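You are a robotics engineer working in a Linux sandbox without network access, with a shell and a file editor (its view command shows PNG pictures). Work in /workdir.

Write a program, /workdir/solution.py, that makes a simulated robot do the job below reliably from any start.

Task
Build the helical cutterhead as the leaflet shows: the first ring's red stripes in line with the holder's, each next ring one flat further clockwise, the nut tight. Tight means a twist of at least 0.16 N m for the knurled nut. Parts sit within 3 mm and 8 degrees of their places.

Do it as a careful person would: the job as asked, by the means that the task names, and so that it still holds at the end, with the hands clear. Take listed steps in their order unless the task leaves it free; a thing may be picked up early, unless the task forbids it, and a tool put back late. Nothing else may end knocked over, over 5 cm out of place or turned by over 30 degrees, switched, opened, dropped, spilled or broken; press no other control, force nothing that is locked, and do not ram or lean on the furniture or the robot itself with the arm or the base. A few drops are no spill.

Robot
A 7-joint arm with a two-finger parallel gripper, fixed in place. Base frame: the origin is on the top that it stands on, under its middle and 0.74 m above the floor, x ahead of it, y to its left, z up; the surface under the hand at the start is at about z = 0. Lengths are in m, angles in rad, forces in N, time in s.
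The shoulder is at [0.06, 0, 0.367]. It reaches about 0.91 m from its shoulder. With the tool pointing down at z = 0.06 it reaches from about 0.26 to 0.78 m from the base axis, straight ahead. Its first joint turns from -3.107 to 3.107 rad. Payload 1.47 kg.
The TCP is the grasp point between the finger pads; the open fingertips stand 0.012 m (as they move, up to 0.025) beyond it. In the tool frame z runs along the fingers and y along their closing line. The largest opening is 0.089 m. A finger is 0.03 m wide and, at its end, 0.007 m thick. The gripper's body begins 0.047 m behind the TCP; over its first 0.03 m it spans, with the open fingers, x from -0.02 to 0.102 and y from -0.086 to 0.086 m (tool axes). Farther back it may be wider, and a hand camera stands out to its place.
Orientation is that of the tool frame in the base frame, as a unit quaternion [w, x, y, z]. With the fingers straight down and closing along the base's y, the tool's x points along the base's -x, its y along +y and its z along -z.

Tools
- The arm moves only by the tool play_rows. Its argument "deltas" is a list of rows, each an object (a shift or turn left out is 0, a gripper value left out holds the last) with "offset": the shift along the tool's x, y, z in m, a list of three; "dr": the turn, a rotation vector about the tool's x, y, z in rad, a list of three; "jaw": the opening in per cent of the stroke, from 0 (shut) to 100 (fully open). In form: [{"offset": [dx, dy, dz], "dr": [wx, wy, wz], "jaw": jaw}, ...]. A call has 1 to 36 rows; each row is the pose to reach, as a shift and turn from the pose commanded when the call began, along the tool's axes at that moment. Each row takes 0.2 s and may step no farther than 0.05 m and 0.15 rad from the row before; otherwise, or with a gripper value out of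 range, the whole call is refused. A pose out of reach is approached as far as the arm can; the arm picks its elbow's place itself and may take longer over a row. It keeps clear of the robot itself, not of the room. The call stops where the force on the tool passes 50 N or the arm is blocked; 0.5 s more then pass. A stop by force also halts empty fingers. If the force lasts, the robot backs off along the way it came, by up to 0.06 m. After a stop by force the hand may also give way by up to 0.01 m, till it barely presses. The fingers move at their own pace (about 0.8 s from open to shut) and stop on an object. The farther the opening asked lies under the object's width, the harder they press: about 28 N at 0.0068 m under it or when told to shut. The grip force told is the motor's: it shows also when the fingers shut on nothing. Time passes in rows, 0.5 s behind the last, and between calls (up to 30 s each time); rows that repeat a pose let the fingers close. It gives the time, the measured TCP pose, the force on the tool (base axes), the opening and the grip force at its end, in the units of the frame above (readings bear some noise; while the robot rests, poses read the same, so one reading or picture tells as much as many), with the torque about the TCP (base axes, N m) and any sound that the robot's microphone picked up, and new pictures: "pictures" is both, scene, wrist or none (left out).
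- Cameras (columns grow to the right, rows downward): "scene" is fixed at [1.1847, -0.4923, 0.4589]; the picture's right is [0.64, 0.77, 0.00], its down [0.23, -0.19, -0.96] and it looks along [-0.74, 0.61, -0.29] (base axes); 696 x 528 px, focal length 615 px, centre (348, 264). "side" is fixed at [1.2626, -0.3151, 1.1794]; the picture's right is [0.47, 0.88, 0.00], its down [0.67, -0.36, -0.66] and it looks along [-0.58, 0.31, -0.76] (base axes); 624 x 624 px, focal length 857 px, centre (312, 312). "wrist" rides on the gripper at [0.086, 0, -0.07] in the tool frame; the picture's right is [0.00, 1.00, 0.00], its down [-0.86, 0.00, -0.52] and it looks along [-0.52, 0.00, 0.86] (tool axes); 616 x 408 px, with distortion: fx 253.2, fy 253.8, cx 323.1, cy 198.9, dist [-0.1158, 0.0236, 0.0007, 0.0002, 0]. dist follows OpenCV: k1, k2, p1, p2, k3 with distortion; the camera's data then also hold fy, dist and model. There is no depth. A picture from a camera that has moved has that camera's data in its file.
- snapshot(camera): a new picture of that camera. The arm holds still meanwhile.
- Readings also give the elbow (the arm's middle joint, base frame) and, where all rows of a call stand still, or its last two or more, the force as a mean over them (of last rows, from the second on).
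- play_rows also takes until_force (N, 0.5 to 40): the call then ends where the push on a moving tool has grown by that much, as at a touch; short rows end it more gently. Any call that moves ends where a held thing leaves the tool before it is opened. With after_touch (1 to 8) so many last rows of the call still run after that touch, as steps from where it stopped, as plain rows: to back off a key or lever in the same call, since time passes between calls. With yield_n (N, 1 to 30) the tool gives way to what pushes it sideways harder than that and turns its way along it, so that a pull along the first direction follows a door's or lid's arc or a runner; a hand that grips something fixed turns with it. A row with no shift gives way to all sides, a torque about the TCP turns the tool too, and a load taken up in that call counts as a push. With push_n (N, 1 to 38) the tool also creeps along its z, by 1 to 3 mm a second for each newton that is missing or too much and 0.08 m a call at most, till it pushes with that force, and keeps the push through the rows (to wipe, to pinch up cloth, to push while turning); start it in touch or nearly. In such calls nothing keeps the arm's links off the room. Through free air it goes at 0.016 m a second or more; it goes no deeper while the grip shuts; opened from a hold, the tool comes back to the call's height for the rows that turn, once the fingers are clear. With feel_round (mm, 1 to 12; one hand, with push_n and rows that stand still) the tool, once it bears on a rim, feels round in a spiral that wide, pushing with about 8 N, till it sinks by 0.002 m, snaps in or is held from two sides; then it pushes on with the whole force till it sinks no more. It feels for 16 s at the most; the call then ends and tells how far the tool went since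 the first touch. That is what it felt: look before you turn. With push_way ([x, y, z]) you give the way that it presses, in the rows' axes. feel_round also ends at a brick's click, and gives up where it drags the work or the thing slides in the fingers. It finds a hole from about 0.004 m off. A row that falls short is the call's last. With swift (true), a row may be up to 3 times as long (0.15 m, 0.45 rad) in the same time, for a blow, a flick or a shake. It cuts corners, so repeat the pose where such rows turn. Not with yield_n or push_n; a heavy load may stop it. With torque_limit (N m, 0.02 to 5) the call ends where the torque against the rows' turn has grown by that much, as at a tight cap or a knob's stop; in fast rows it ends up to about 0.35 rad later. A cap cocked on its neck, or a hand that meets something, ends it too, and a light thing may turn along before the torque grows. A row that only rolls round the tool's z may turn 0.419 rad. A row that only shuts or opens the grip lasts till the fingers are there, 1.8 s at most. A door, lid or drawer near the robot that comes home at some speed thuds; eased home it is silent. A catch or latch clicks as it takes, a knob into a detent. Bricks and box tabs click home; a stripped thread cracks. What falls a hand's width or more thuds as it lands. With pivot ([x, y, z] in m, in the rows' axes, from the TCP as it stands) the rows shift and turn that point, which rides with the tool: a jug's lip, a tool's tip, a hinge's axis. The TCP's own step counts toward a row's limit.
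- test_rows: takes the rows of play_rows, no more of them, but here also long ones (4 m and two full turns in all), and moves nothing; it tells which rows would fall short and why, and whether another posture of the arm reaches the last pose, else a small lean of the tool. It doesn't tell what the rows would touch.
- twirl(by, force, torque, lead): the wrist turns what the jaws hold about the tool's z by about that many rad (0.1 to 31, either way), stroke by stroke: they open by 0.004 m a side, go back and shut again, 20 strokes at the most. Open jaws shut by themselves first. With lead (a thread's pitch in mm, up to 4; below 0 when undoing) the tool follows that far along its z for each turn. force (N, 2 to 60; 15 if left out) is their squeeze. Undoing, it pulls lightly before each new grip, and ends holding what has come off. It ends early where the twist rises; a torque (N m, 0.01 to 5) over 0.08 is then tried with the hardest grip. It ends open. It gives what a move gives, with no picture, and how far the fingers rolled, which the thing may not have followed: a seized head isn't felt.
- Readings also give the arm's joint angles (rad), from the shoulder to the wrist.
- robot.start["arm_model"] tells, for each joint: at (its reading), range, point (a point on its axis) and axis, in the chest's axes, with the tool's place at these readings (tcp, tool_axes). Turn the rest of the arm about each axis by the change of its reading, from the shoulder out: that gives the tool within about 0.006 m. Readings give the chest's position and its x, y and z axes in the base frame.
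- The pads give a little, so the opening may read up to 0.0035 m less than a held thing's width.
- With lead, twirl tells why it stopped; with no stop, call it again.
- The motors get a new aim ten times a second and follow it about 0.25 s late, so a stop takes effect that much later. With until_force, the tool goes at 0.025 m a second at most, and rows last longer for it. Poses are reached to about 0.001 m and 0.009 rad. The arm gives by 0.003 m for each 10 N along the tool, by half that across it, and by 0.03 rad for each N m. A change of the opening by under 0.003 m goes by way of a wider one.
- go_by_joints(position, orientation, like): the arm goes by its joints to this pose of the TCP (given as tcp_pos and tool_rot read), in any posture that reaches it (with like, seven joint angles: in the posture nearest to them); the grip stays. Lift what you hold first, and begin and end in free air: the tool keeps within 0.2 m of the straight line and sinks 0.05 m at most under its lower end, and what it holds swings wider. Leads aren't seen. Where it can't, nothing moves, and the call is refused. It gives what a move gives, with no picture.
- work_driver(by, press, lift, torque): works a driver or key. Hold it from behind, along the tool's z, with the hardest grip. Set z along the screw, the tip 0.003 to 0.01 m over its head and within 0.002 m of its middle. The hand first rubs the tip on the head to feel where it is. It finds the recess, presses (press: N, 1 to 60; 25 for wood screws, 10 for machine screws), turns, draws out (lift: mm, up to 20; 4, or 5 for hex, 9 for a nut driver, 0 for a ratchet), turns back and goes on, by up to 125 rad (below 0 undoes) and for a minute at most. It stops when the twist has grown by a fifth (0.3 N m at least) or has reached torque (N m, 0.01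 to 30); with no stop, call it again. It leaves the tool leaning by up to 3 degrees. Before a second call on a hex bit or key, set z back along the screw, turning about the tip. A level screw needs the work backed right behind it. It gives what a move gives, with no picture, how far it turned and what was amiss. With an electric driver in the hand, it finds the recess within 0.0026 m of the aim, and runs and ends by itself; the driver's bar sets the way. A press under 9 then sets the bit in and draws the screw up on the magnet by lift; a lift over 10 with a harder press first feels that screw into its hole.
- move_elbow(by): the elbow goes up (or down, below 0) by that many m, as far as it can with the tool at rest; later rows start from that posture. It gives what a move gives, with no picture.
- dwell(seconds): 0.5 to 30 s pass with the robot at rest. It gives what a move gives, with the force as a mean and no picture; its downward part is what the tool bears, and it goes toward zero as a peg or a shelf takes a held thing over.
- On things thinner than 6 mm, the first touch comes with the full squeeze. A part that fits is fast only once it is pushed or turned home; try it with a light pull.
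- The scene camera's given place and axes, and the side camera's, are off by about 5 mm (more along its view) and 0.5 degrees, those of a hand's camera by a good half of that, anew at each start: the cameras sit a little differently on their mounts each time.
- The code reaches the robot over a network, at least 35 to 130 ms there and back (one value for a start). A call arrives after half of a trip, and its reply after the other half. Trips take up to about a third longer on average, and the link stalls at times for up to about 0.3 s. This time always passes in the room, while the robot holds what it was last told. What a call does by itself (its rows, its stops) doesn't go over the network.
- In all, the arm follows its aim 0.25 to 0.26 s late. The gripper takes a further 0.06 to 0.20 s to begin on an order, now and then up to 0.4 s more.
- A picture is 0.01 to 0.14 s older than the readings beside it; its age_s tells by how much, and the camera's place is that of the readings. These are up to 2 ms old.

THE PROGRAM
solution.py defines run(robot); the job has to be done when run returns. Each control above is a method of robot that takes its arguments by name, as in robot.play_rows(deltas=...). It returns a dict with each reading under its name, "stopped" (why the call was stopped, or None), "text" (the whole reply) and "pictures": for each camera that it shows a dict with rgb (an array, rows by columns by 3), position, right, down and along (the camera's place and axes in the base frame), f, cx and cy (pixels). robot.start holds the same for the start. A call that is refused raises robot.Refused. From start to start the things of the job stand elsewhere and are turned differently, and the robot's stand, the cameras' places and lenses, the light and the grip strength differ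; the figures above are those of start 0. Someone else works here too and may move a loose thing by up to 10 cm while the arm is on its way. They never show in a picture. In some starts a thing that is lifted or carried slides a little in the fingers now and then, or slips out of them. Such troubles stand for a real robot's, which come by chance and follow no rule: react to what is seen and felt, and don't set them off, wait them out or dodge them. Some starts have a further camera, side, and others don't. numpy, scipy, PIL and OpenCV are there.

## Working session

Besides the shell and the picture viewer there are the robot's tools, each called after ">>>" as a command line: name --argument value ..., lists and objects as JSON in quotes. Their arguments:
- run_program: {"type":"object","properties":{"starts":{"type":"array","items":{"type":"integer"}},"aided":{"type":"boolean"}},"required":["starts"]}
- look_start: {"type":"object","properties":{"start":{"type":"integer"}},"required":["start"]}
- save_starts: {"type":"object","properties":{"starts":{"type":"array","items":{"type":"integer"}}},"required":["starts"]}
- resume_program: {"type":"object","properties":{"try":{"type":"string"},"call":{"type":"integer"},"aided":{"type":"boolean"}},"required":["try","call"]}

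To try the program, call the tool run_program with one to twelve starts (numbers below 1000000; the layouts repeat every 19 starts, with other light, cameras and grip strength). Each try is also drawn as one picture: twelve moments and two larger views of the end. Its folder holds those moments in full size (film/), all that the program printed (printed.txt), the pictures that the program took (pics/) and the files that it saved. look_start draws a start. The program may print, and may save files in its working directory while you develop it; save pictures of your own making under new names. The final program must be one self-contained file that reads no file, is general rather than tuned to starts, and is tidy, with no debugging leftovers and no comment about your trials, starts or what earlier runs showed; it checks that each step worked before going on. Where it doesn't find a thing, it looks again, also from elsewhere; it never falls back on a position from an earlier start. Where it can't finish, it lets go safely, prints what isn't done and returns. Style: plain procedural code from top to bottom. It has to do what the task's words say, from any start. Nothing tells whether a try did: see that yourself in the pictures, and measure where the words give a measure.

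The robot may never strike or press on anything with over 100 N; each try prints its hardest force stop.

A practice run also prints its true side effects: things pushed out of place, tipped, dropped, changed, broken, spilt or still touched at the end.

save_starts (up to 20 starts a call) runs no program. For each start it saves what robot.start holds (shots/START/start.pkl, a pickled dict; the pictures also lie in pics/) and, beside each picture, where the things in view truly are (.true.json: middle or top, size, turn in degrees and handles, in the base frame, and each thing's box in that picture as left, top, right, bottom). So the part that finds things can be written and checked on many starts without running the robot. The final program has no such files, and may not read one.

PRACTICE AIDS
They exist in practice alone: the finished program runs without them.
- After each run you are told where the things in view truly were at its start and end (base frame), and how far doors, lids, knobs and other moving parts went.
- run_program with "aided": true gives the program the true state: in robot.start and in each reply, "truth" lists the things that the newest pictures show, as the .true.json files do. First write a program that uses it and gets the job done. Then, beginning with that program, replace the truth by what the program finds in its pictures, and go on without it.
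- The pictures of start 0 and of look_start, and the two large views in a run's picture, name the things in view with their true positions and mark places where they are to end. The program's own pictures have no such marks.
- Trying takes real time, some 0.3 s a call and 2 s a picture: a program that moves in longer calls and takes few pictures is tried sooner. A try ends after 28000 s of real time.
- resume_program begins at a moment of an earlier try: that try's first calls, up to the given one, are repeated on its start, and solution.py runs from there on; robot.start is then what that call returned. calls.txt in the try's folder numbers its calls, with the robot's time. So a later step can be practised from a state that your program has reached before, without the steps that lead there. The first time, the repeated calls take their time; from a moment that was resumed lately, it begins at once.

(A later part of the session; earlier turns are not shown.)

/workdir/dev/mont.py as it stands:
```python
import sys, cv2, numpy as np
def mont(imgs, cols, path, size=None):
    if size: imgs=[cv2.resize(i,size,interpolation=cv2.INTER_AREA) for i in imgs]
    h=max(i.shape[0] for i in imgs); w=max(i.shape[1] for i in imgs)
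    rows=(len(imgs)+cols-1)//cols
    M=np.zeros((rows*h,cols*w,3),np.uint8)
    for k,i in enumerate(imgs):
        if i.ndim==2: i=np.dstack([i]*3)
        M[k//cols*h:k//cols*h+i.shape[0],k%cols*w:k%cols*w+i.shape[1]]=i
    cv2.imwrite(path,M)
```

>>> run_program --starts '[0]' --aided true

```text
start 0: the program ran to its end; ended at 77 s after 85 calls; force stops 0; side effects: none; picture: runs/004_start0/film.png
truly, at the start (base frame, m): cutter ring middle [0.38, 0.081, 0.008], turned -29.0 degrees; cutter ring middle [0.332, 0.167, 0.008], turned -96.0 degrees; cutter ring middle [0.229, 0.101, 0.008], turned 144.0 degrees; cutter ring middle [0.52, 0.292, 0.008], turned -138.0 degrees; cutter ring middle [0.253, 0.191, 0.008], turned 3.0 degrees; cutter ring middle [0.205, 0.288, 0.008], turned 5.0 degrees; cutter ring middle [0.298, 0.272, 0.008], turned 162.0 degrees; end collar middle [0.376, 0.282, 0.005], turned -32.0 degrees; ball bearing middle [0.602, 0.108, 0.005], turned 82.0 degrees; bearing housing middle [0.468, 0.05, 0.007], turned -29.0 degrees; drive pulley middle [0.796, 0.052, 0.012], turned -35.0 degrees; knurled nut middle [0.707, 0.16, 0.007], turned 96.0 degrees
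truly, at the end (base frame, m): cutter ring middle [0.38, 0.081, 0.008], turned -29.0 degrees; cutter ring middle [0.332, 0.167, 0.008], turned -96.0 degrees; cutter ring middle [0.229, 0.101, 0.008], turned 144.0 degrees; cutter ring middle [0.52, 0.292, 0.008], turned -138.0 degrees; cutter ring middle [0.253, 0.191, 0.008], turned 3.0 degrees; cutter ring middle [0.205, 0.288, 0.008], turned 5.0 degrees; cutter ring middle [0.298, 0.272, 0.008], turned 162.0 degrees; end collar middle [0.376, 0.282, 0.005], turned -32.0 degrees; ball bearing middle [0.602, 0.108, 0.005], turned 82.0 degrees; bearing housing middle [0.468, 0.05, 0.007], turned -29.0 degrees; drive pulley middle [0.796, 0.052, 0.012], turned -35.0 degrees; knurled nut middle [0.707, 0.16, 0.007], turned 96.0 degrees
397 ] got [0.195, 0.319, 0.0, 1.766, 0.003, 1.059, 1.395] None [0.0006 0.0001 0.0004]
ball bearing [ 0.0002 -0.0006  0.0247] [0.202, 0.777, -0.007, 1.861, 0.005, 0.501, 1.395]
jgo want [ 0.1226 -0.1372  0.      2.3329 -0.      0.9457  1.3224] got [0.18, -0.14, -0.056, 2.337, -0.012, 0.941, 1.332] None [-0.0003 -0.0002  0.    ]
bearing housing [0.0005 0.0004 0.0249] [0.099, 0.508, 0.017, 2.424, -0.023, 0.208, 1.335]
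jgo want [ 0.0833  0.5388  0.      1.5374 -0.0354  0.7664  0.1049] got [0.068, 0.543, 0.017, 1.532, -0.049, 0.771, 0.115] None [ 0.     -0.0008 -0.0006]
drive pulley [-0.0007 -0.0009  0.0248] [0.068, 1.178, 0.007, 1.154, -0.054, 0.513, 0.117]
jgo want [0.2428 0.7587 0.     1.0819 0.     1.3008 1.4427] got [0.25, 0.756, -0.01, 1.086, 0.003, 1.299, 1.44] None [-0.0003  0.0004  0.0002]
knurled nut [-0.0005  0.0001  0.0254] [0.257, 1.103, -0.019, 1.204, 0.023, 0.838, 1.436]
jgo want [ 0.0008 -0.3862  0.      2.5627 -0.      0.9649  0.0006] got [0.019, -0.391, -0.021, 2.567, -0.007, 0.96, 0.002] None [-0.0006 -0.0004 -0.0002]
0 0.28 every row is in reach
0 0.25 every row is in reach
0 0.22 every row is in reach
0 0.19 would fall short: row 1 (row 1: the arm would meet the robot's body; short by 0.016 m and 0.0 rad; no clear posture reaches the last pose from here; it does with the tool turned by [-0.192, 0.192, 0.0] rad about the base axes)
0 0.16 would fall short: row 1 (row 1: joint 4 at its end (1 is at the shoulder); short by 0.1 m and 0.0 rad; no clear posture reaches the last pose from here; it does with the tool turned by [0.0, 0.524, 0.0] rad about the base axes)
-0.2 0.28 every row is in reach
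-0.2 0.25 every row is in reach
-0.2 0.22 every row is in reach
-0.2 0.19 every row is in reach
-0.2 0.16 would fall short: row 1 (row 1: joint 4 at its end (1 is at the shoulder); short by 0.051 m and 0.017 rad; no clear posture reaches the last pose from here; it does with the tool turned by [0.0, 0.262, 0.0] rad about the base axes)
-0.4 0.28 every row is in reach
-0.4 0.25 every row is in reach
-0.4 0.22 every row is in reach
-0.4 0.19 every row is in reach
-0.4 0.16 would fall short: row 1 (row 1: the arm would meet the robot's body; short by 0.005 m and 0.0 rad; no clear posture reaches the last pose from here; it does with the tool turned by [-0.175, 0.192, 0.07] rad about the base axes)
-0.6 0.28 every row is in reach
-0.6 0.25 every row is in reach
-0.6 0.22 every row is in reach
-0.6 0.19 every row is in reach
-0.6 0.16 every row is in reach
```

```bash
cd /workdir; grep -v "^{" runs/004_start0/printed.txt | head -32 | cut -c1-220; grep "^{" runs/004_start0/printed.txt | cut -c1-500; python3 - <<'E'
import sys; sys.path.insert(0,'dev')
from mont import *
import pickle
L=pickle.load(open('runs/004_start0/log.pkl','rb'))
for i,d in enumerate(L): print(i,d['tag'],d['tcp_pos'],d['tool_rot'])
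ims=[d['pic']['rgb'][::-1,::-1,::-1].copy() for d in L]
mont([cv2.resize(ims[i][40:408,200:390],None,fx=2.4,fy=2.4,interpolation=cv2.INTER_CUBIC) for i in range(10)],5,'view/a.png')
mont([cv2.resize(ims[i][110:330,183:403],None,fx=2,fy=2,interpolation=cv2.INTER_CUBIC) for i in range(10,20)],5,'view/b.png')
E
```

```text
jgo want [ 0.2868 -0.4067  0.      2.3716 -0.      1.1764  1.8574] got [0.255, -0.403, 0.03, 2.368, 0.01, 1.178, 1.85] None [ 0.0003  0.0006 -0.0002]
time_s: 5.5
tcp_pos: [0.4003, 0.1006, 0.3498]
tool_rot: [-0.002, -0.707, 0.708, -0.001]
force: [-0.1, 0.1, -0.3]
torque: [0.0, 0.03, -0.01]
grip_width: 0.0889
grasp_force: 0.0
joint angles: [0.255, -0.403, 0.03, 2.368, 0.01, 1.178, 1.85]
elbow: [-0.0036, -0.0153, 0.6552]
chest position: [0.0, -0.0002, 0.3669]
chest axes: [[1.0, 0.0, 0.0], [0.0, 1.0, 0.0], [0.0, 0.0, 1.0]]
jgo want [ 0.3934  0.0215  0.      2.0962 -0.      1.0237  1.964 ] got [0.286, 0.023, 0.108, 2.093, -0.005, 1.03, 1.969] None [-0.0004  0.0003  0.0001]
[0.106, 0.007, -0.162, 2.253, 0.906, 1.147, 1.009]
jgo want [ 0.3934  0.0215  0.      2.0962 -0.      1.0237  0.3932] got [0.326, 0.023, 0.068, 2.094, -0.003, 1.025, 0.393] None [-0.0001  0.0003 -0.0003]
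[0.232, 1.056, 0.052, 0.574, 0.201, 2.276, 0.346]
jgo want [ 0.3934  0.0215  0.      2.0962 -0.      1.0237 -1.1776] got [0.339, 0.023, 0.056, 2.094, -0.002, 1.028, -1.18] None [-0.0002 -0.0001  0.0001]
[0.323, 0.014, 0.068, 2.105, 0.002, 1.018, -1.176]
jgo want [ 0.2487 -0.4236  0.      2.5924 -0.      0.9726  1.4485] got [0.229, -0.428, 0.019, 2.599, 0.009, 0.965, 1.442] None [ 0.      0.     -0.0004]
cutter ring [ 0.001  -0.0004  0.0249] [0.197, 0.393, 0.023, 2.7, -0.096, 0.047, 1.513]
jgo want [0.1972 0.315  0.     1.7745 0.     1.0519 1.397 ] got [0.195, 0.319, 0.0, 1.766, 0.003, 1.059, 1.395] None [0.0006 0.0001 0.0004]
ball bearing [ 0.0002 -0.0006  0.0247] [0.202, 0.777, -0.007, 1.861, 0.005, 0.501, 1.395]
jgo want [ 0.1226 -0.1372  0.      2.3329 -0.      0.9457  1.3224] got [0.18, -0.14, -0.056, 2.337, -0.012, 0.941, 1.332] None [-0.0003 -0.0002  0.    ]
bearing housing [0.0005 0.0004 0.0249] [0.099, 0.508, 0.017, 2.424, -0.023, 0.208, 1.335]
jgo want [ 0.0833  0.5388  0.      1.5374 -0.0354  0.7664  0.1049] got [0.068, 0.543, 0.017, 1.532, -0.049, 0.771, 0.115] None [ 0.     -0.0008 -0.0006]
drive pulley [-0.0007 -0.0009  0.0248] [0.068, 1.178, 0.007, 1.154, -0.054, 0.513, 0.117]
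jgo want [0.2428 0.7587 0.     1.0819 0.     1.3008 1.4427] got [0.25, 0.756, -0.01, 1.086, 0.003, 1.299, 1.44] None [-0.0003  0.0004  0.0002]
knurled nut [-0.0005  0.0001  0.0254] [0.257, 1.103, -0.019, 1.204, 0.023, 0.838, 1.436]
jgo want [ 0.0008 -0.3862  0.      2.5627 -0.      0.9649  0.0006] got [0.019, -0.391, -0.021, 2.567, -0.007, 0.96, 0.002] None [-0.0006 -0.0004 -0.0002]
0 0.28 every row is in reach
0 0.25 every row is in reach
0 0.22 every row is in reach
{'stopped': None, 'text': 'every row is in reach', 'every row is in reach': '', 'truth': [{'name': 'cutter ring', 'centre': [0.38, 0.081, 0.008], 'size': [0.052, 0.052, 0.015], 'yaw': -29.0, 'tilt': 0, 'foot_top_z': [0.0, 0.015]}, {'name': 'cutter ring', 'centre': [0.332, 0.167, 0.008], 'size': [0.052, 0.052, 0.015], 'yaw': -96.0, 'tilt': 0, 'foot_top_z': [0.0, 0.015]}, {'name': 'cutter ring', 'centre': [0.229, 0.101, 0.008], 'size': [0.052, 0.052, 0.015], 'yaw': 144.0, 'tilt': 0, 'foot_top_z': 
{'stopped': None, 'text': "would fall short: row 1 (row 1: the arm would meet the robot's body; short by 0.04 m and 0.157 rad; no clear posture reaches the last pose from here; it does with the tool turned by [0.0, 0.262, 0.0] rad about the base axes)", 'would fall short': "row 1 (row 1: the arm would meet the robot's body; short by 0.04 m and 0.157 rad; no clear posture reaches the last pose from here; it does with the tool turned by [0.0, 0.262, 0.0] rad about the base axes)", 'truth': [{'name
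{'stopped': None, 'text': 'would fall short: row 1 (row 1: the arm is stretched; short by 0.14 m and 0.367 rad; no clear posture reaches the last pose from here)', 'would fall short': 'row 1 (row 1: the arm is stretched; short by 0.14 m and 0.367 rad; no clear posture reaches the last pose from here)', 'truth': [{'name': 'cutter ring', 'centre': [0.38, 0.081, 0.008], 'size': [0.052, 0.052, 0.015], 'yaw': -29.0, 'tilt': 0, 'foot_top_z': [0.0, 0.015]}, {'name': 'cutter ring', 'centre': [0.332, 0.1
0 shaft [0.4925, 0.1789, 0.2244] [0.001, -0.707, 0.707, 0.001]
1 shaft [0.4937, 0.1782, 0.1907] [0.001, -0.707, 0.707, 0.001]
2 shaft side [0.4915, 0.1497, 0.2001] [0.275, -0.651, 0.652, 0.276]
3 shaft side [0.4926, 0.1296, 0.1401] [0.275, -0.651, 0.651, 0.276]
4 shaft [0.4917, 0.1778, 0.2258] [-0.002, 1.0, -0.004, 0.0]
5 shaft [0.4916, 0.18, 0.1899] [0.001, 1.0, 0.003, -0.001]
6 shaft side [0.5215, 0.1789, 0.2007] [0.001, 0.921, 0.0, -0.391]
7 shaft side [0.5424, 0.1784, 0.1406] [0.0, 0.921, -0.001, -0.39]
8 shaft [0.4925, 0.1794, 0.2252] [-0.001, 0.707, 0.708, -0.002]
9 shaft [0.4918, 0.1795, 0.1895] [0.0, 0.708, 0.706, 0.003]
10 cutter ring [0.3693, 0.1042, 0.0489] [0.003, 0.826, -0.564, -0.002]
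11 cutter ring [0.381, 0.0806, 0.0329] [-0.002, 0.826, -0.564, -0.001]
12 ball bearing [0.5944, 0.1308, 0.0443] [0.0, 0.826, -0.564, 0.001]
13 ball bearing [0.6022, 0.1074, 0.0297] [0.0, 0.825, -0.565, 0.001]
14 bearing housing [0.4573, 0.0734, 0.0467] [0.003, 0.826, -0.564, -0.001]
15 bearing housing [0.4685, 0.0504, 0.0319] [-0.002, 0.826, -0.564, -0.001]
16 drive pulley [0.7715, 0.0528, 0.0524] [0.0, 0.988, 0.002, 0.152]
17 drive pulley [0.7953, 0.0511, 0.0368] [-0.001, 0.989, -0.002, 0.149]
18 knurled nut [0.6976, 0.1838, 0.0469] [-0.002, 0.826, -0.563, -0.001]
19 knurled nut [0.7065, 0.1601, 0.0324] [0.002, 0.824, -0.566, 0.0]
```

View /workdir/view/a.png

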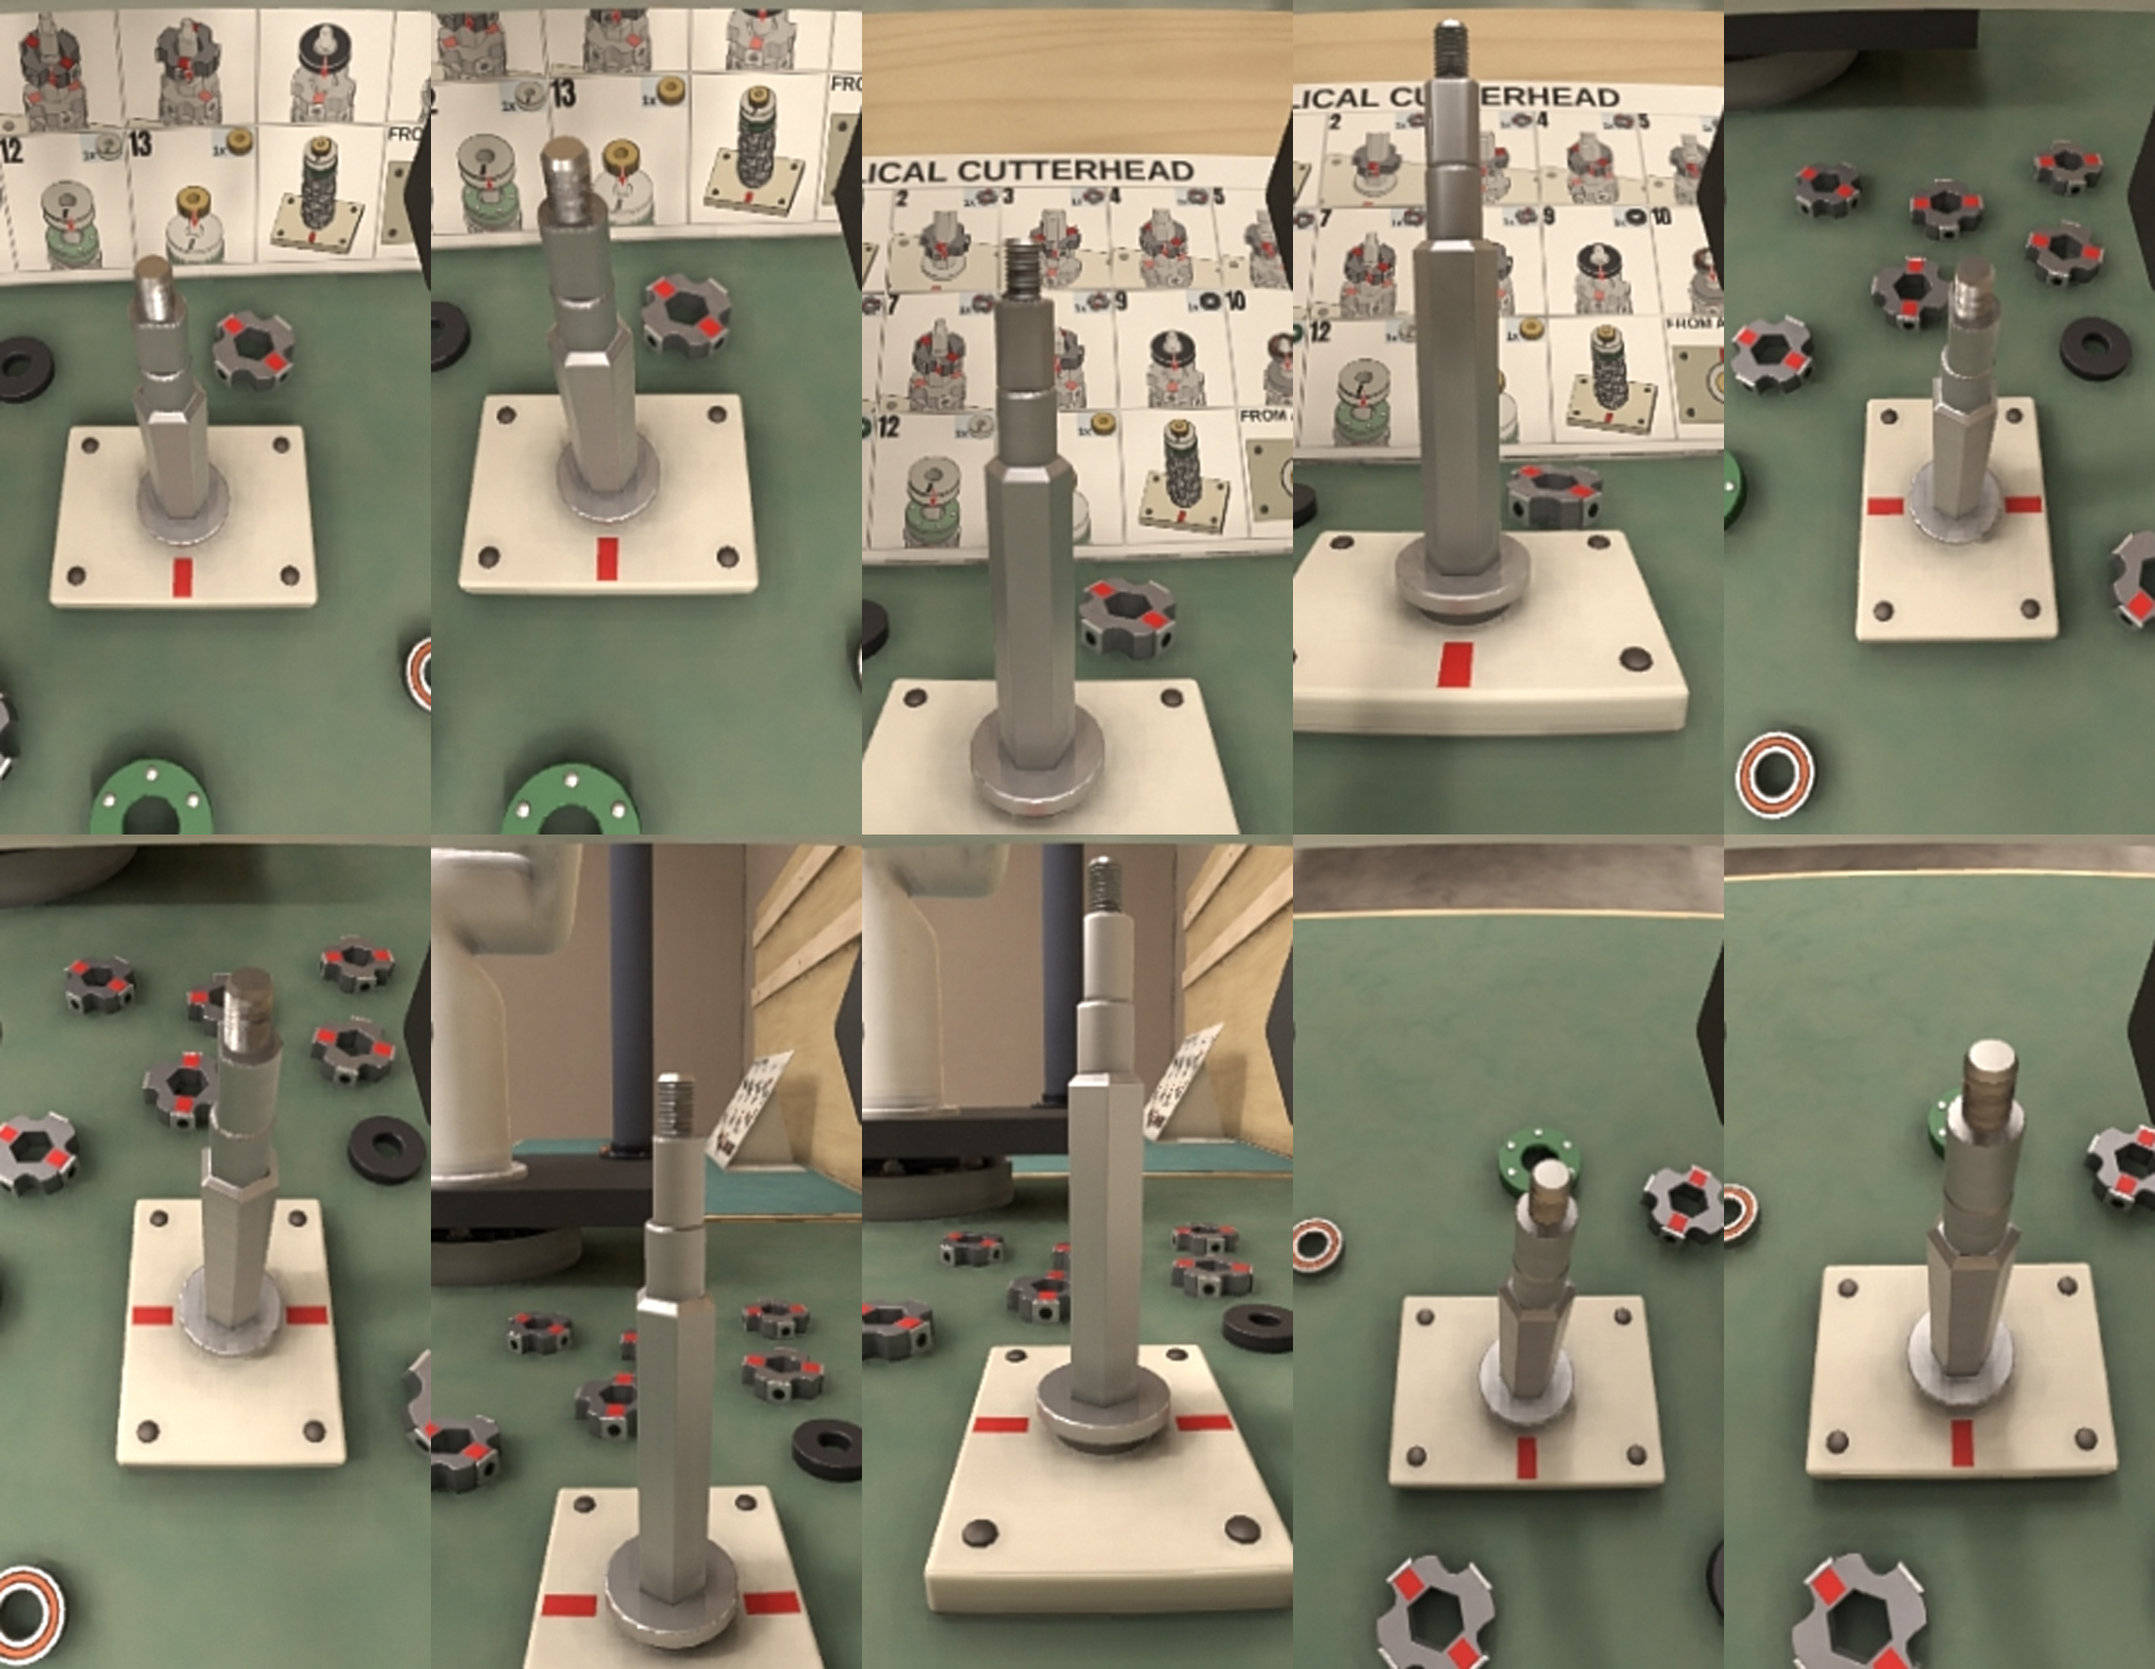

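View /workdir/view/b.png

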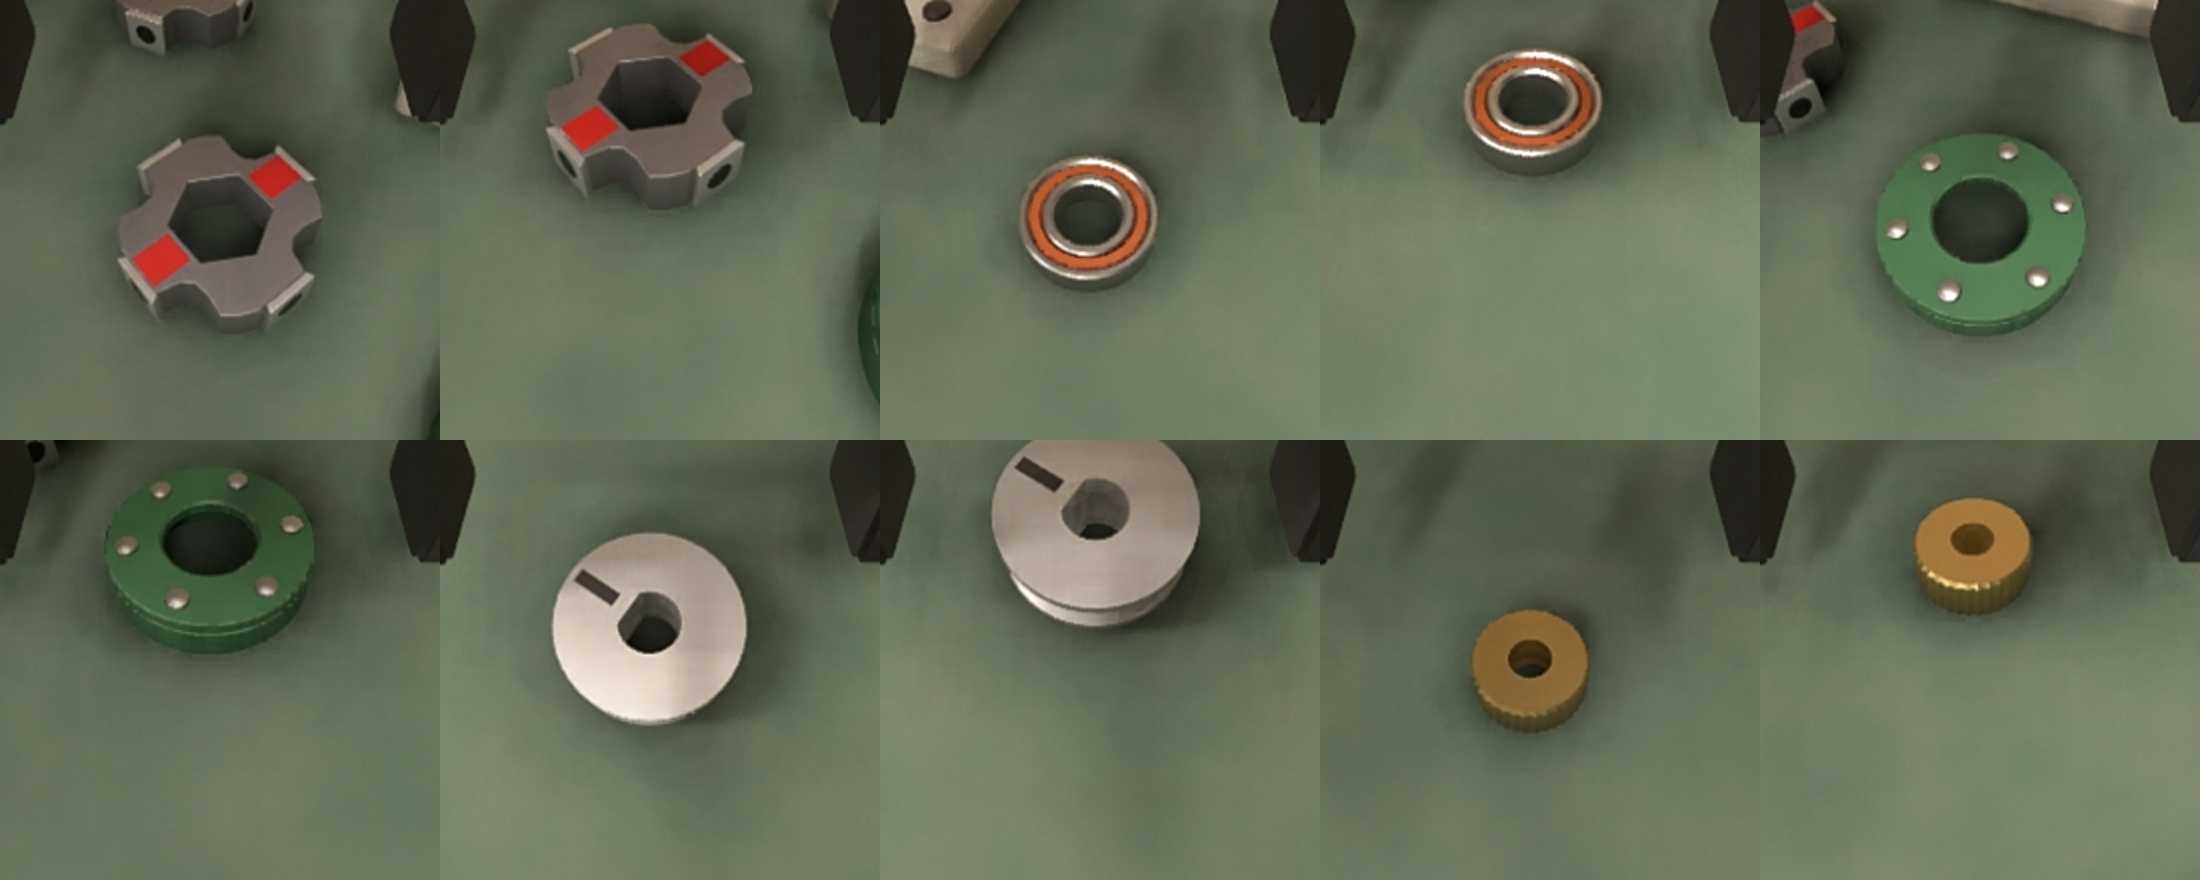

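```bash
cd /workdir; cat > dev/cam.py <<'E'
import numpy as np, cv2, math, pickle
from scipy.spatial.transform import Rotation as Ro
from scipy import ndimage as ndi
from scipy.optimize import least_squares
np.set_printoptions(precision=4, suppress=True, linewidth=200)
def pose(pic,fix):
    A=Ro.from_matrix(np.array([pic['right'],pic['down'],pic['along']]).T).as_matrix()
    return pic['position']+A@fix[:3], A@Ro.from_rotvec(fix[3:6]).as_matrix()
def project(pic,P,fix):
    o,A=pose(pic,fix); c=(np.asarray(P)-o)@A
    z=np.maximum(c[...,2],1e-3); x=c[...,0]/z; y=c[...,1]/z
    k1,k2,p1,p2,k3=pic.get('dist',np.zeros(5)); r=x*x+y*y; g=1+r*(k1+r*(k2+r*k3))
    u=x*g+2*p1*x*y+p2*(r+2*x*x); v=y*g+p1*(r+2*y*y)+2*p2*x*y
    s=1+(fix[6] if len(fix)>6 else 0); dc=fix[7:9] if len(fix)>8 else (0,0)
    return np.stack([u*pic['f']*s+pic['cx']+dc[0],v*pic.get('fy',pic['f'])*s+pic['cy']+dc[1]],-1)
def rect(pic,fix,c,half,res,e1=(1,0,0),e2=(0,1,0),half2=None):
    n=int(round(half/res)); t=np.arange(-n,n+1)*res; n2=int(round((half2 or half)/res)); t2=np.arange(-n2,n2+1)*res
    P=np.asarray(c)+t[None,:,None]*np.asarray(e1)+t2[:,None,None]*np.asarray(e2)
    uv=project(pic,P,fix).astype(np.float32)
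    return cv2.remap(pic['rgb'],uv[...,0],uv[...,1],cv2.INTER_CUBIC),P
E
cat > dev/cal0.py <<'E'
import sys; sys.path.insert(0,'/workdir/dev')
from cam import *; from mont import *
L=pickle.load(open('runs/004_start0/log.pkl','rb'))[:10]+pickle.load(open('runs/003_start0/log.pkl','rb'))[8:12]
fix=np.zeros(9)
ims=[rect(d['pic'],fix,[0.492,0.179,0.014],0.075,0.0004,e2=(0,-1,0))[0][:,:,::-1] for d in L]
mont(ims,5,'view/a.png')
E
python3 dev/cal0.py
```

```text
(no output)
```

View /workdir/view/a.png

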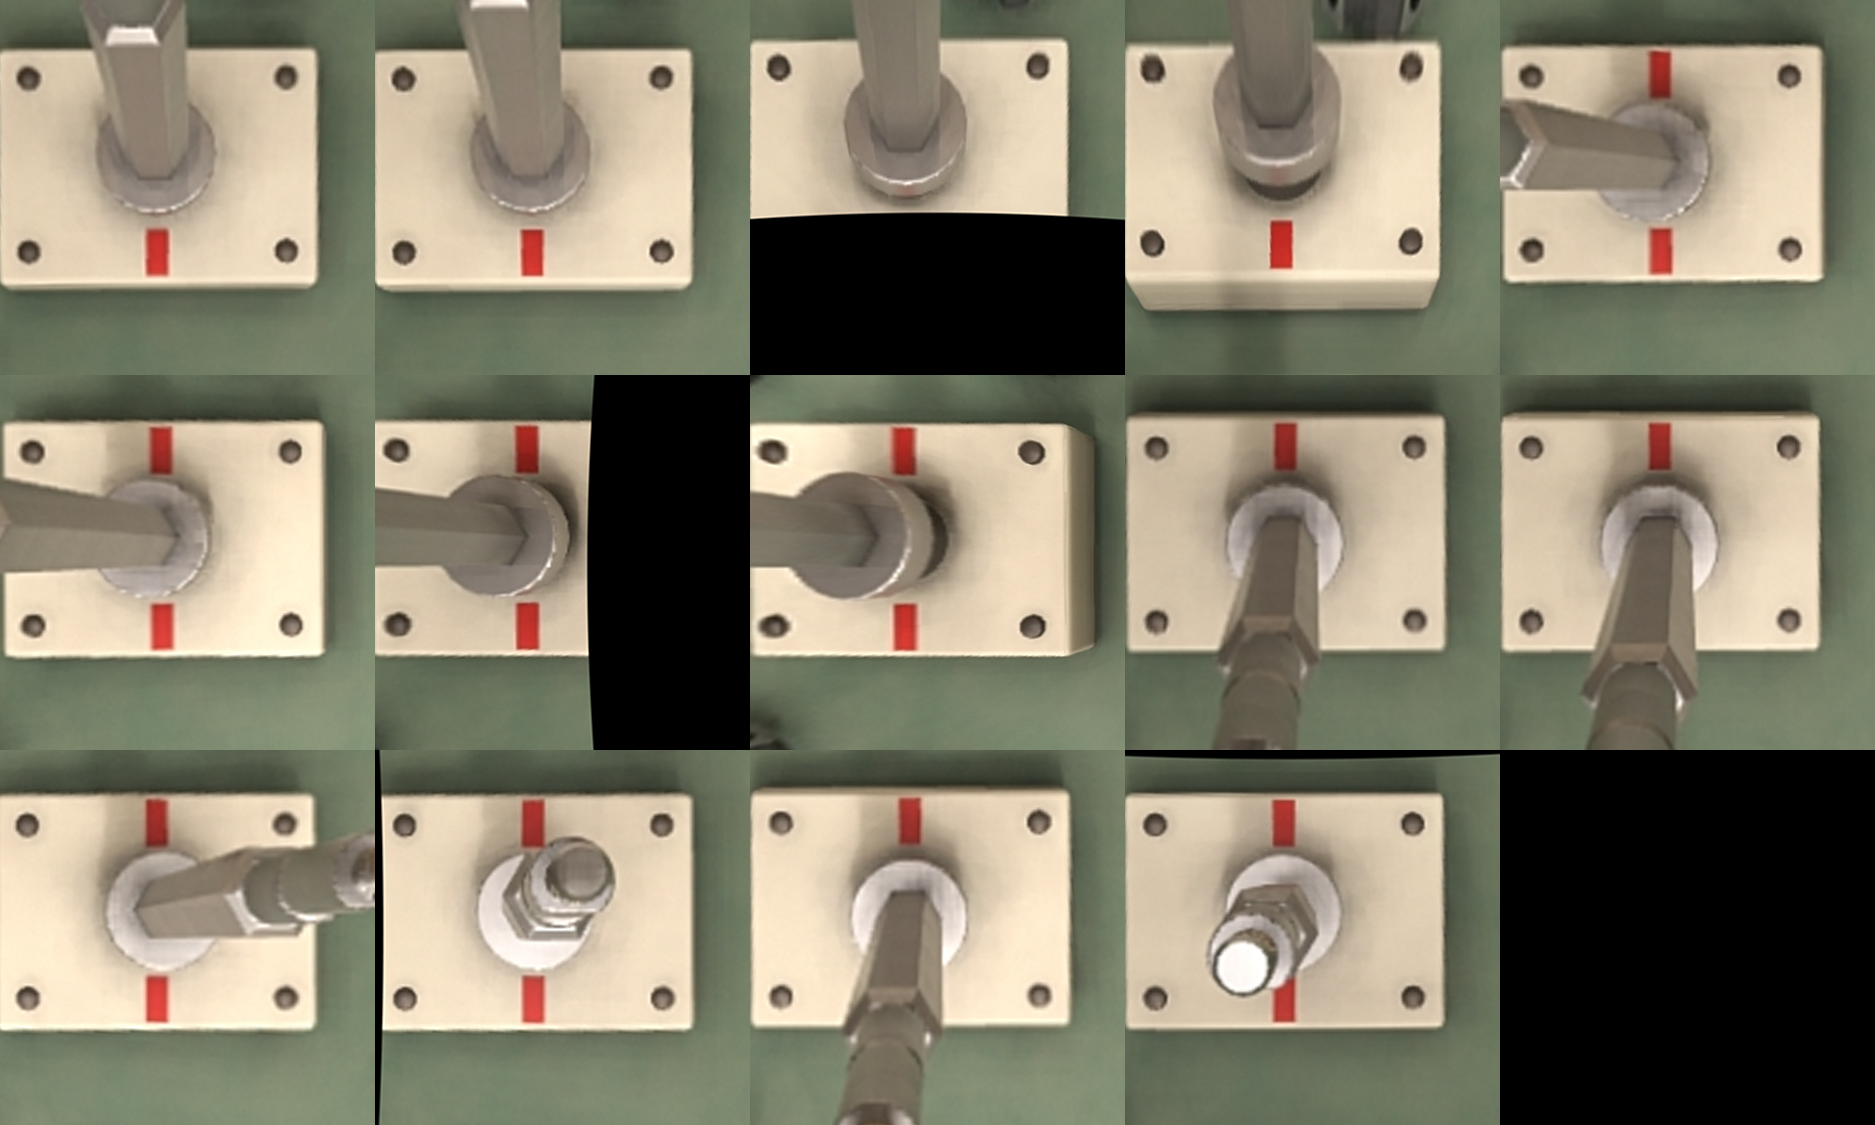

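```bash
cd /workdir; cat > dev/cal0.py <<'E'
import sys; sys.path.insert(0,'/workdir/dev')
from cam import *; from mont import *
from base import rot
L=pickle.load(open('runs/004_start0/log.pkl','rb'))[:10]+pickle.load(open('runs/003_start0/log.pkl','rb'))[8:12]
def marks(h):
    c,s=math.cos(h[2]),math.sin(h[2]); 
    m=np.array([[h[3],h[4],h[7]],[-h[3],h[4],h[7]],[-h[3],-h[4],h[7]],[h[3],-h[4],h[7]],[0,h[5],h[6]],[0,-h[5],h[6]]])
    return np.c_[h[0]+c*m[:,0]-s*m[:,1],h[1]+s*m[:,0]+c*m[:,1],m[:,2]]
def blob(pic,fix,c,red):
    im,P=rect(pic,fix,c,0.014 if red else 0.010,0.00025); im=im.astype(float)
    if im.max(2).min()<3: return None
    if red: g=(im[...,0]-im[...,1])
    else: g=-im.mean(2)
    bg=np.median(g); top=np.percentile(g,97 if red else 95)
    if top-bg<60: return None
    m=ndi.binary_fill_holes(g>(bg+top)/2); lab,n=ndi.label(m); k=lab[len(m)//2,len(m)//2]
    if k==0: return None
    m=lab==k; a=m.sum()*0.25**2
    if m[0].any() or m[-1].any() or m[:,0].any() or m[:,-1].any(): return None
    if red and a<135: return None
    return project(pic,P[m].mean(0),fix),a
for mode in ('cam','tcp'):
  if mode=='tcp':
    for d in L:
        p=d['pic']; A=Ro.from_matrix(np.array([p['right'],p['down'],p['along']]).T).as_matrix()
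        p['position']=d['tcp_pos']+A@np.array([[0,1,0],[-0.8556,0,-0.5176],[-0.5176,0,0.8556]])@[0.0862,0,-0.0706]
  for free in (6,9):
    fix=np.zeros(9); h=np.array([0.481,0.189,0,0.0515,0.035,0.035,0.014,0.015])
    for it in range(3):
        obs=[]
        for i,d in enumerate(L):
            for k,c in enumerate(marks(h)):
                b=blob(d['pic'],fix,c,k>=4)
                if b: obs.append((i,k,b[0],b[1]))
        def res(x):
            f=np.r_[x[:free],np.zeros(9-free)]; M=marks(x[free:])
            return np.concatenate([project(L[i]['pic'],M[k],f)-uv for i,k,uv,a in obs])
        s=least_squares(res,np.r_[fix[:free],h],loss='soft_l1',f_scale=0.3,x_scale='jac'); fix=np.r_[s.x[:free],np.zeros(9-free)]; h=s.x[free:]
    sd=np.sqrt(np.diag(np.linalg.inv(s.jac.T@s.jac)))*s.fun.std()
    print(mode,free,len(obs),'rms',s.fun.std(),'\nfix',fix*1000,'\nh',h*1000,'\nsd',sd*1000)
    if free==6:
        r=s.fun.reshape(-1,2)
        for i in range(len(L)): print(i,r[[j for j,o in enumerate(obs) if o[0]==i]].mean(0),r[[j for j,o in enumerate(obs) if o[0]==i]].std(0))
        if mode=='cam': pickle.dump((fix,h),open('dev/fix0.pkl','wb'))
print([(o[1],round(o[3])) for o in obs])
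E
python3 dev/cal0.py
```

```text
cam 6 69 rms 0.1619478074260612 
fix [-2.3721  3.091  -4.5908  0.3419  4.7246  7.1295  0.      0.      0.    ] 
h [480.5223 189.4228  -0.8736  52.091   35.0371  36.0045  16.6891  16.9061] 
sd [0.16   0.2833 0.1968 0.895  0.5473 0.6107 0.0314 0.0306 0.6368 0.0595 0.0446 0.0575 0.1842 0.1707]
0 [-0.1784  0.0459] [0.0536 0.0737]
1 [0.0686 0.1102] [0.0521 0.1572]
2 [-0.0012 -0.1122] [0.1072 0.0575]
3 [-0.1523 -0.2222] [0.1932 0.1107]
4 [ 0.0268 -0.19  ] [0.133  0.0688]
5 [0.0787 0.0389] [0.1103 0.0315]
6 [0.0944 0.1333] [0.1733 0.0391]
7 [-0.1269  0.0322] [0.1574 0.113 ]
8 [-0.2206  0.0942] [0.0791 0.0369]
9 [0.2372 0.0482] [0.0941 0.04  ]
10 [ 0.096  -0.0369] [0.0923 0.0979]
11 [ 0.1801 -0.1116] [0.158  0.0454]
12 [-0.1177  0.1286] [0.0657 0.0404]
13 [ 0.0742 -0.0508] [0.1305 0.0914]
cam 9 69 rms 0.1533565470623579 
fix [   -2.4126     2.6795    -2.9646     4.8705     2.4052     6.8458    -4.7671  -658.7638 -1548.1951] 
h [480.5273 189.42    -0.9927  52.038   35.0075  35.9825  16.8096  17.0695] 
sd [  0.1489   0.2907   0.5365   2.9515   2.4028   0.6808   1.9015 602.4373 764.8262   0.0305   0.0289   0.6169   0.0608   0.0443   0.0558   0.1762   0.1648]
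tcp 6 69 rms 0.1789025731949749 
fix [-1.9612  2.3481 -3.3713  0.0101  3.8161  5.7052  0.      0.      0.    ] 
h [480.1477 189.9934   0.0503  51.9093  34.9548  35.9295  16.1412  16.2536] 
sd [0.1679 0.353  0.23   1.1485 0.5797 0.6826 0.0332 0.0351 0.6946 0.0666 0.0518 0.0659 0.2205 0.1985]
0 [ 0.0189 -0.0647] [0.0379 0.0691]
1 [0.2037 0.0506] [0.0641 0.1462]
2 [ 0.1825 -0.0079] [0.0786 0.083 ]
3 [-0.1808  0.2262] [0.1222 0.1286]
4 [ 0.0093 -0.0543] [0.135  0.0484]
5 [-0.2126 -0.0961] [0.1095 0.0209]
6 [0.0014 0.0714] [0.1153 0.0705]
7 [ 0.1258 -0.3753] [0.1261 0.1368]
8 [ 0.069  -0.0275] [0.0588 0.0373]
9 [-0.0657  0.1534] [0.0912 0.0274]
10 [0.1249 0.018 ] [0.113  0.0809]
11 [-0.0204 -0.1475] [0.1963 0.0508]
12 [0.0543 0.3159] [0.0623 0.0369]
13 [-0.2436 -0.0076] [0.0473 0.0514]
tcp 9 69 rms 0.17561459800027068 
fix [   -1.9525     2.1574    -2.4392     2.4437    -0.2523     5.0815    -2.7718 -1077.525   -807.6396] 
h [480.1523 189.9942  -0.1217  51.8811  34.9361  35.922   16.2404  16.3465] 
sd [  0.1687   0.3625   0.659    3.5151   3.026    0.82     2.2775 760.6366 903.7138   0.0337   0.0345   0.6996   0.073    0.0543   0.0668   0.2268   0.2077]
[(0, 70), (1, 72), (2, 68), (3, 71), (5, 152), (0, 71), (1, 72), (2, 71), (3, 71), (5, 151), (0, 77), (1, 77), (0, 82), (1, 86), (2, 81), (3, 79), (5, 160), (0, 70), (1, 73), (2, 72), (3, 71), (4, 140), (5, 150), (0, 69), (1, 72), (2, 71), (3, 70), (4, 146), (5, 151), (1, 77), (2, 79), (4, 148), (5, 159), (0, 81), (1, 87), (2, 86), (3, 79), (4, 147), (5, 159), (0, 71), (1, 70), (2, 70), (3, 69), (4, 149), (0, 71), (1, 71), (2, 72), (3, 72), (4, 149), (0, 69), (1, 71), (2, 71), (3, 72), (4, 145), (5, 151), (0, 70), (3, 72), (4, 156), (5, 153), (0, 72), (1, 69), (2, 69), (3, 71), (4, 148), (0, 70), (1, 71), (2, 73), (3, 70), (4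, 149)]
```

```bash
cd /workdir; cat > dev/m1.py <<'E'
import sys; sys.path.insert(0,'/workdir/dev')
from cam import *; from mont import *
L=pickle.load(open('runs/004_start0/log.pkl','rb'))
fix,h=pickle.load(open('dev/fix0.pkl','rb'))
def grid(im,res,x0,y0,step=0.005,lab=True):
    im=im[:,:,::-1].copy()
    return im
ims=[]
for i,e1 in ((2,(1,0,0)),(3,(1,0,0)),(6,(0,1,0)),(7,(0,1,0))):
    res=0.0001
    im,P=rect(L[i]['pic'],fix,[h[0],h[1],0.165],0.02,res,e1=e1,e2=(0,0,-1),half2=0.05); im=im[:,:,::-1].copy()
    for z in range(115,216,5):
        v=int((0.215-z/1000)/res); cv2.line(im,(0,v),(40,v),(0,255,255),1); cv2.putText(im,str(z),(42,v+4),0,0.45,(255,0,0),1)
    for x in range(-15,16,1):
        u=int(200+x*10)
        for v in (230,430,650,900): cv2.line(im,(u,v),(u,v+(14 if x%5==0 else 6)),(0,0,255),1)
    ims.append(im)
mont(ims,4,'view/a.png')
ims=[]
for i,c,z in ((10,(0.38,0.081),0.015),(12,(0.602,0.108),0.010),(14,(0.468,0.05),0.013),(16,(0.796,0.052),0.024),(18,(0.707,0.16),0.013)):
    a=math.radians(-29) if i==10 else 0
    im,P=rect(L[i]['pic'],fix,[c[0]+0.0004,c[1]-0.0006,z+0.0007],0.03,0.0001,e1=(math.cos(a),math.sin(a),0),e2=(math.sin(a),-math.cos(a),0)); im=im[:,:,::-1].copy()
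    for x in range(-30,31):
        u=300+x*10; l=10 if x%5==0 else 4
        cv2.line(im,(u,300),(u,300+l),(0,255,255),1); cv2.line(im,(300,u),(300+l,u),(0,255,255),1)
    ims.append(im)
mont(ims,3,'view/b.png')
E
python3 dev/m1.py
```

```text
(no output)
```

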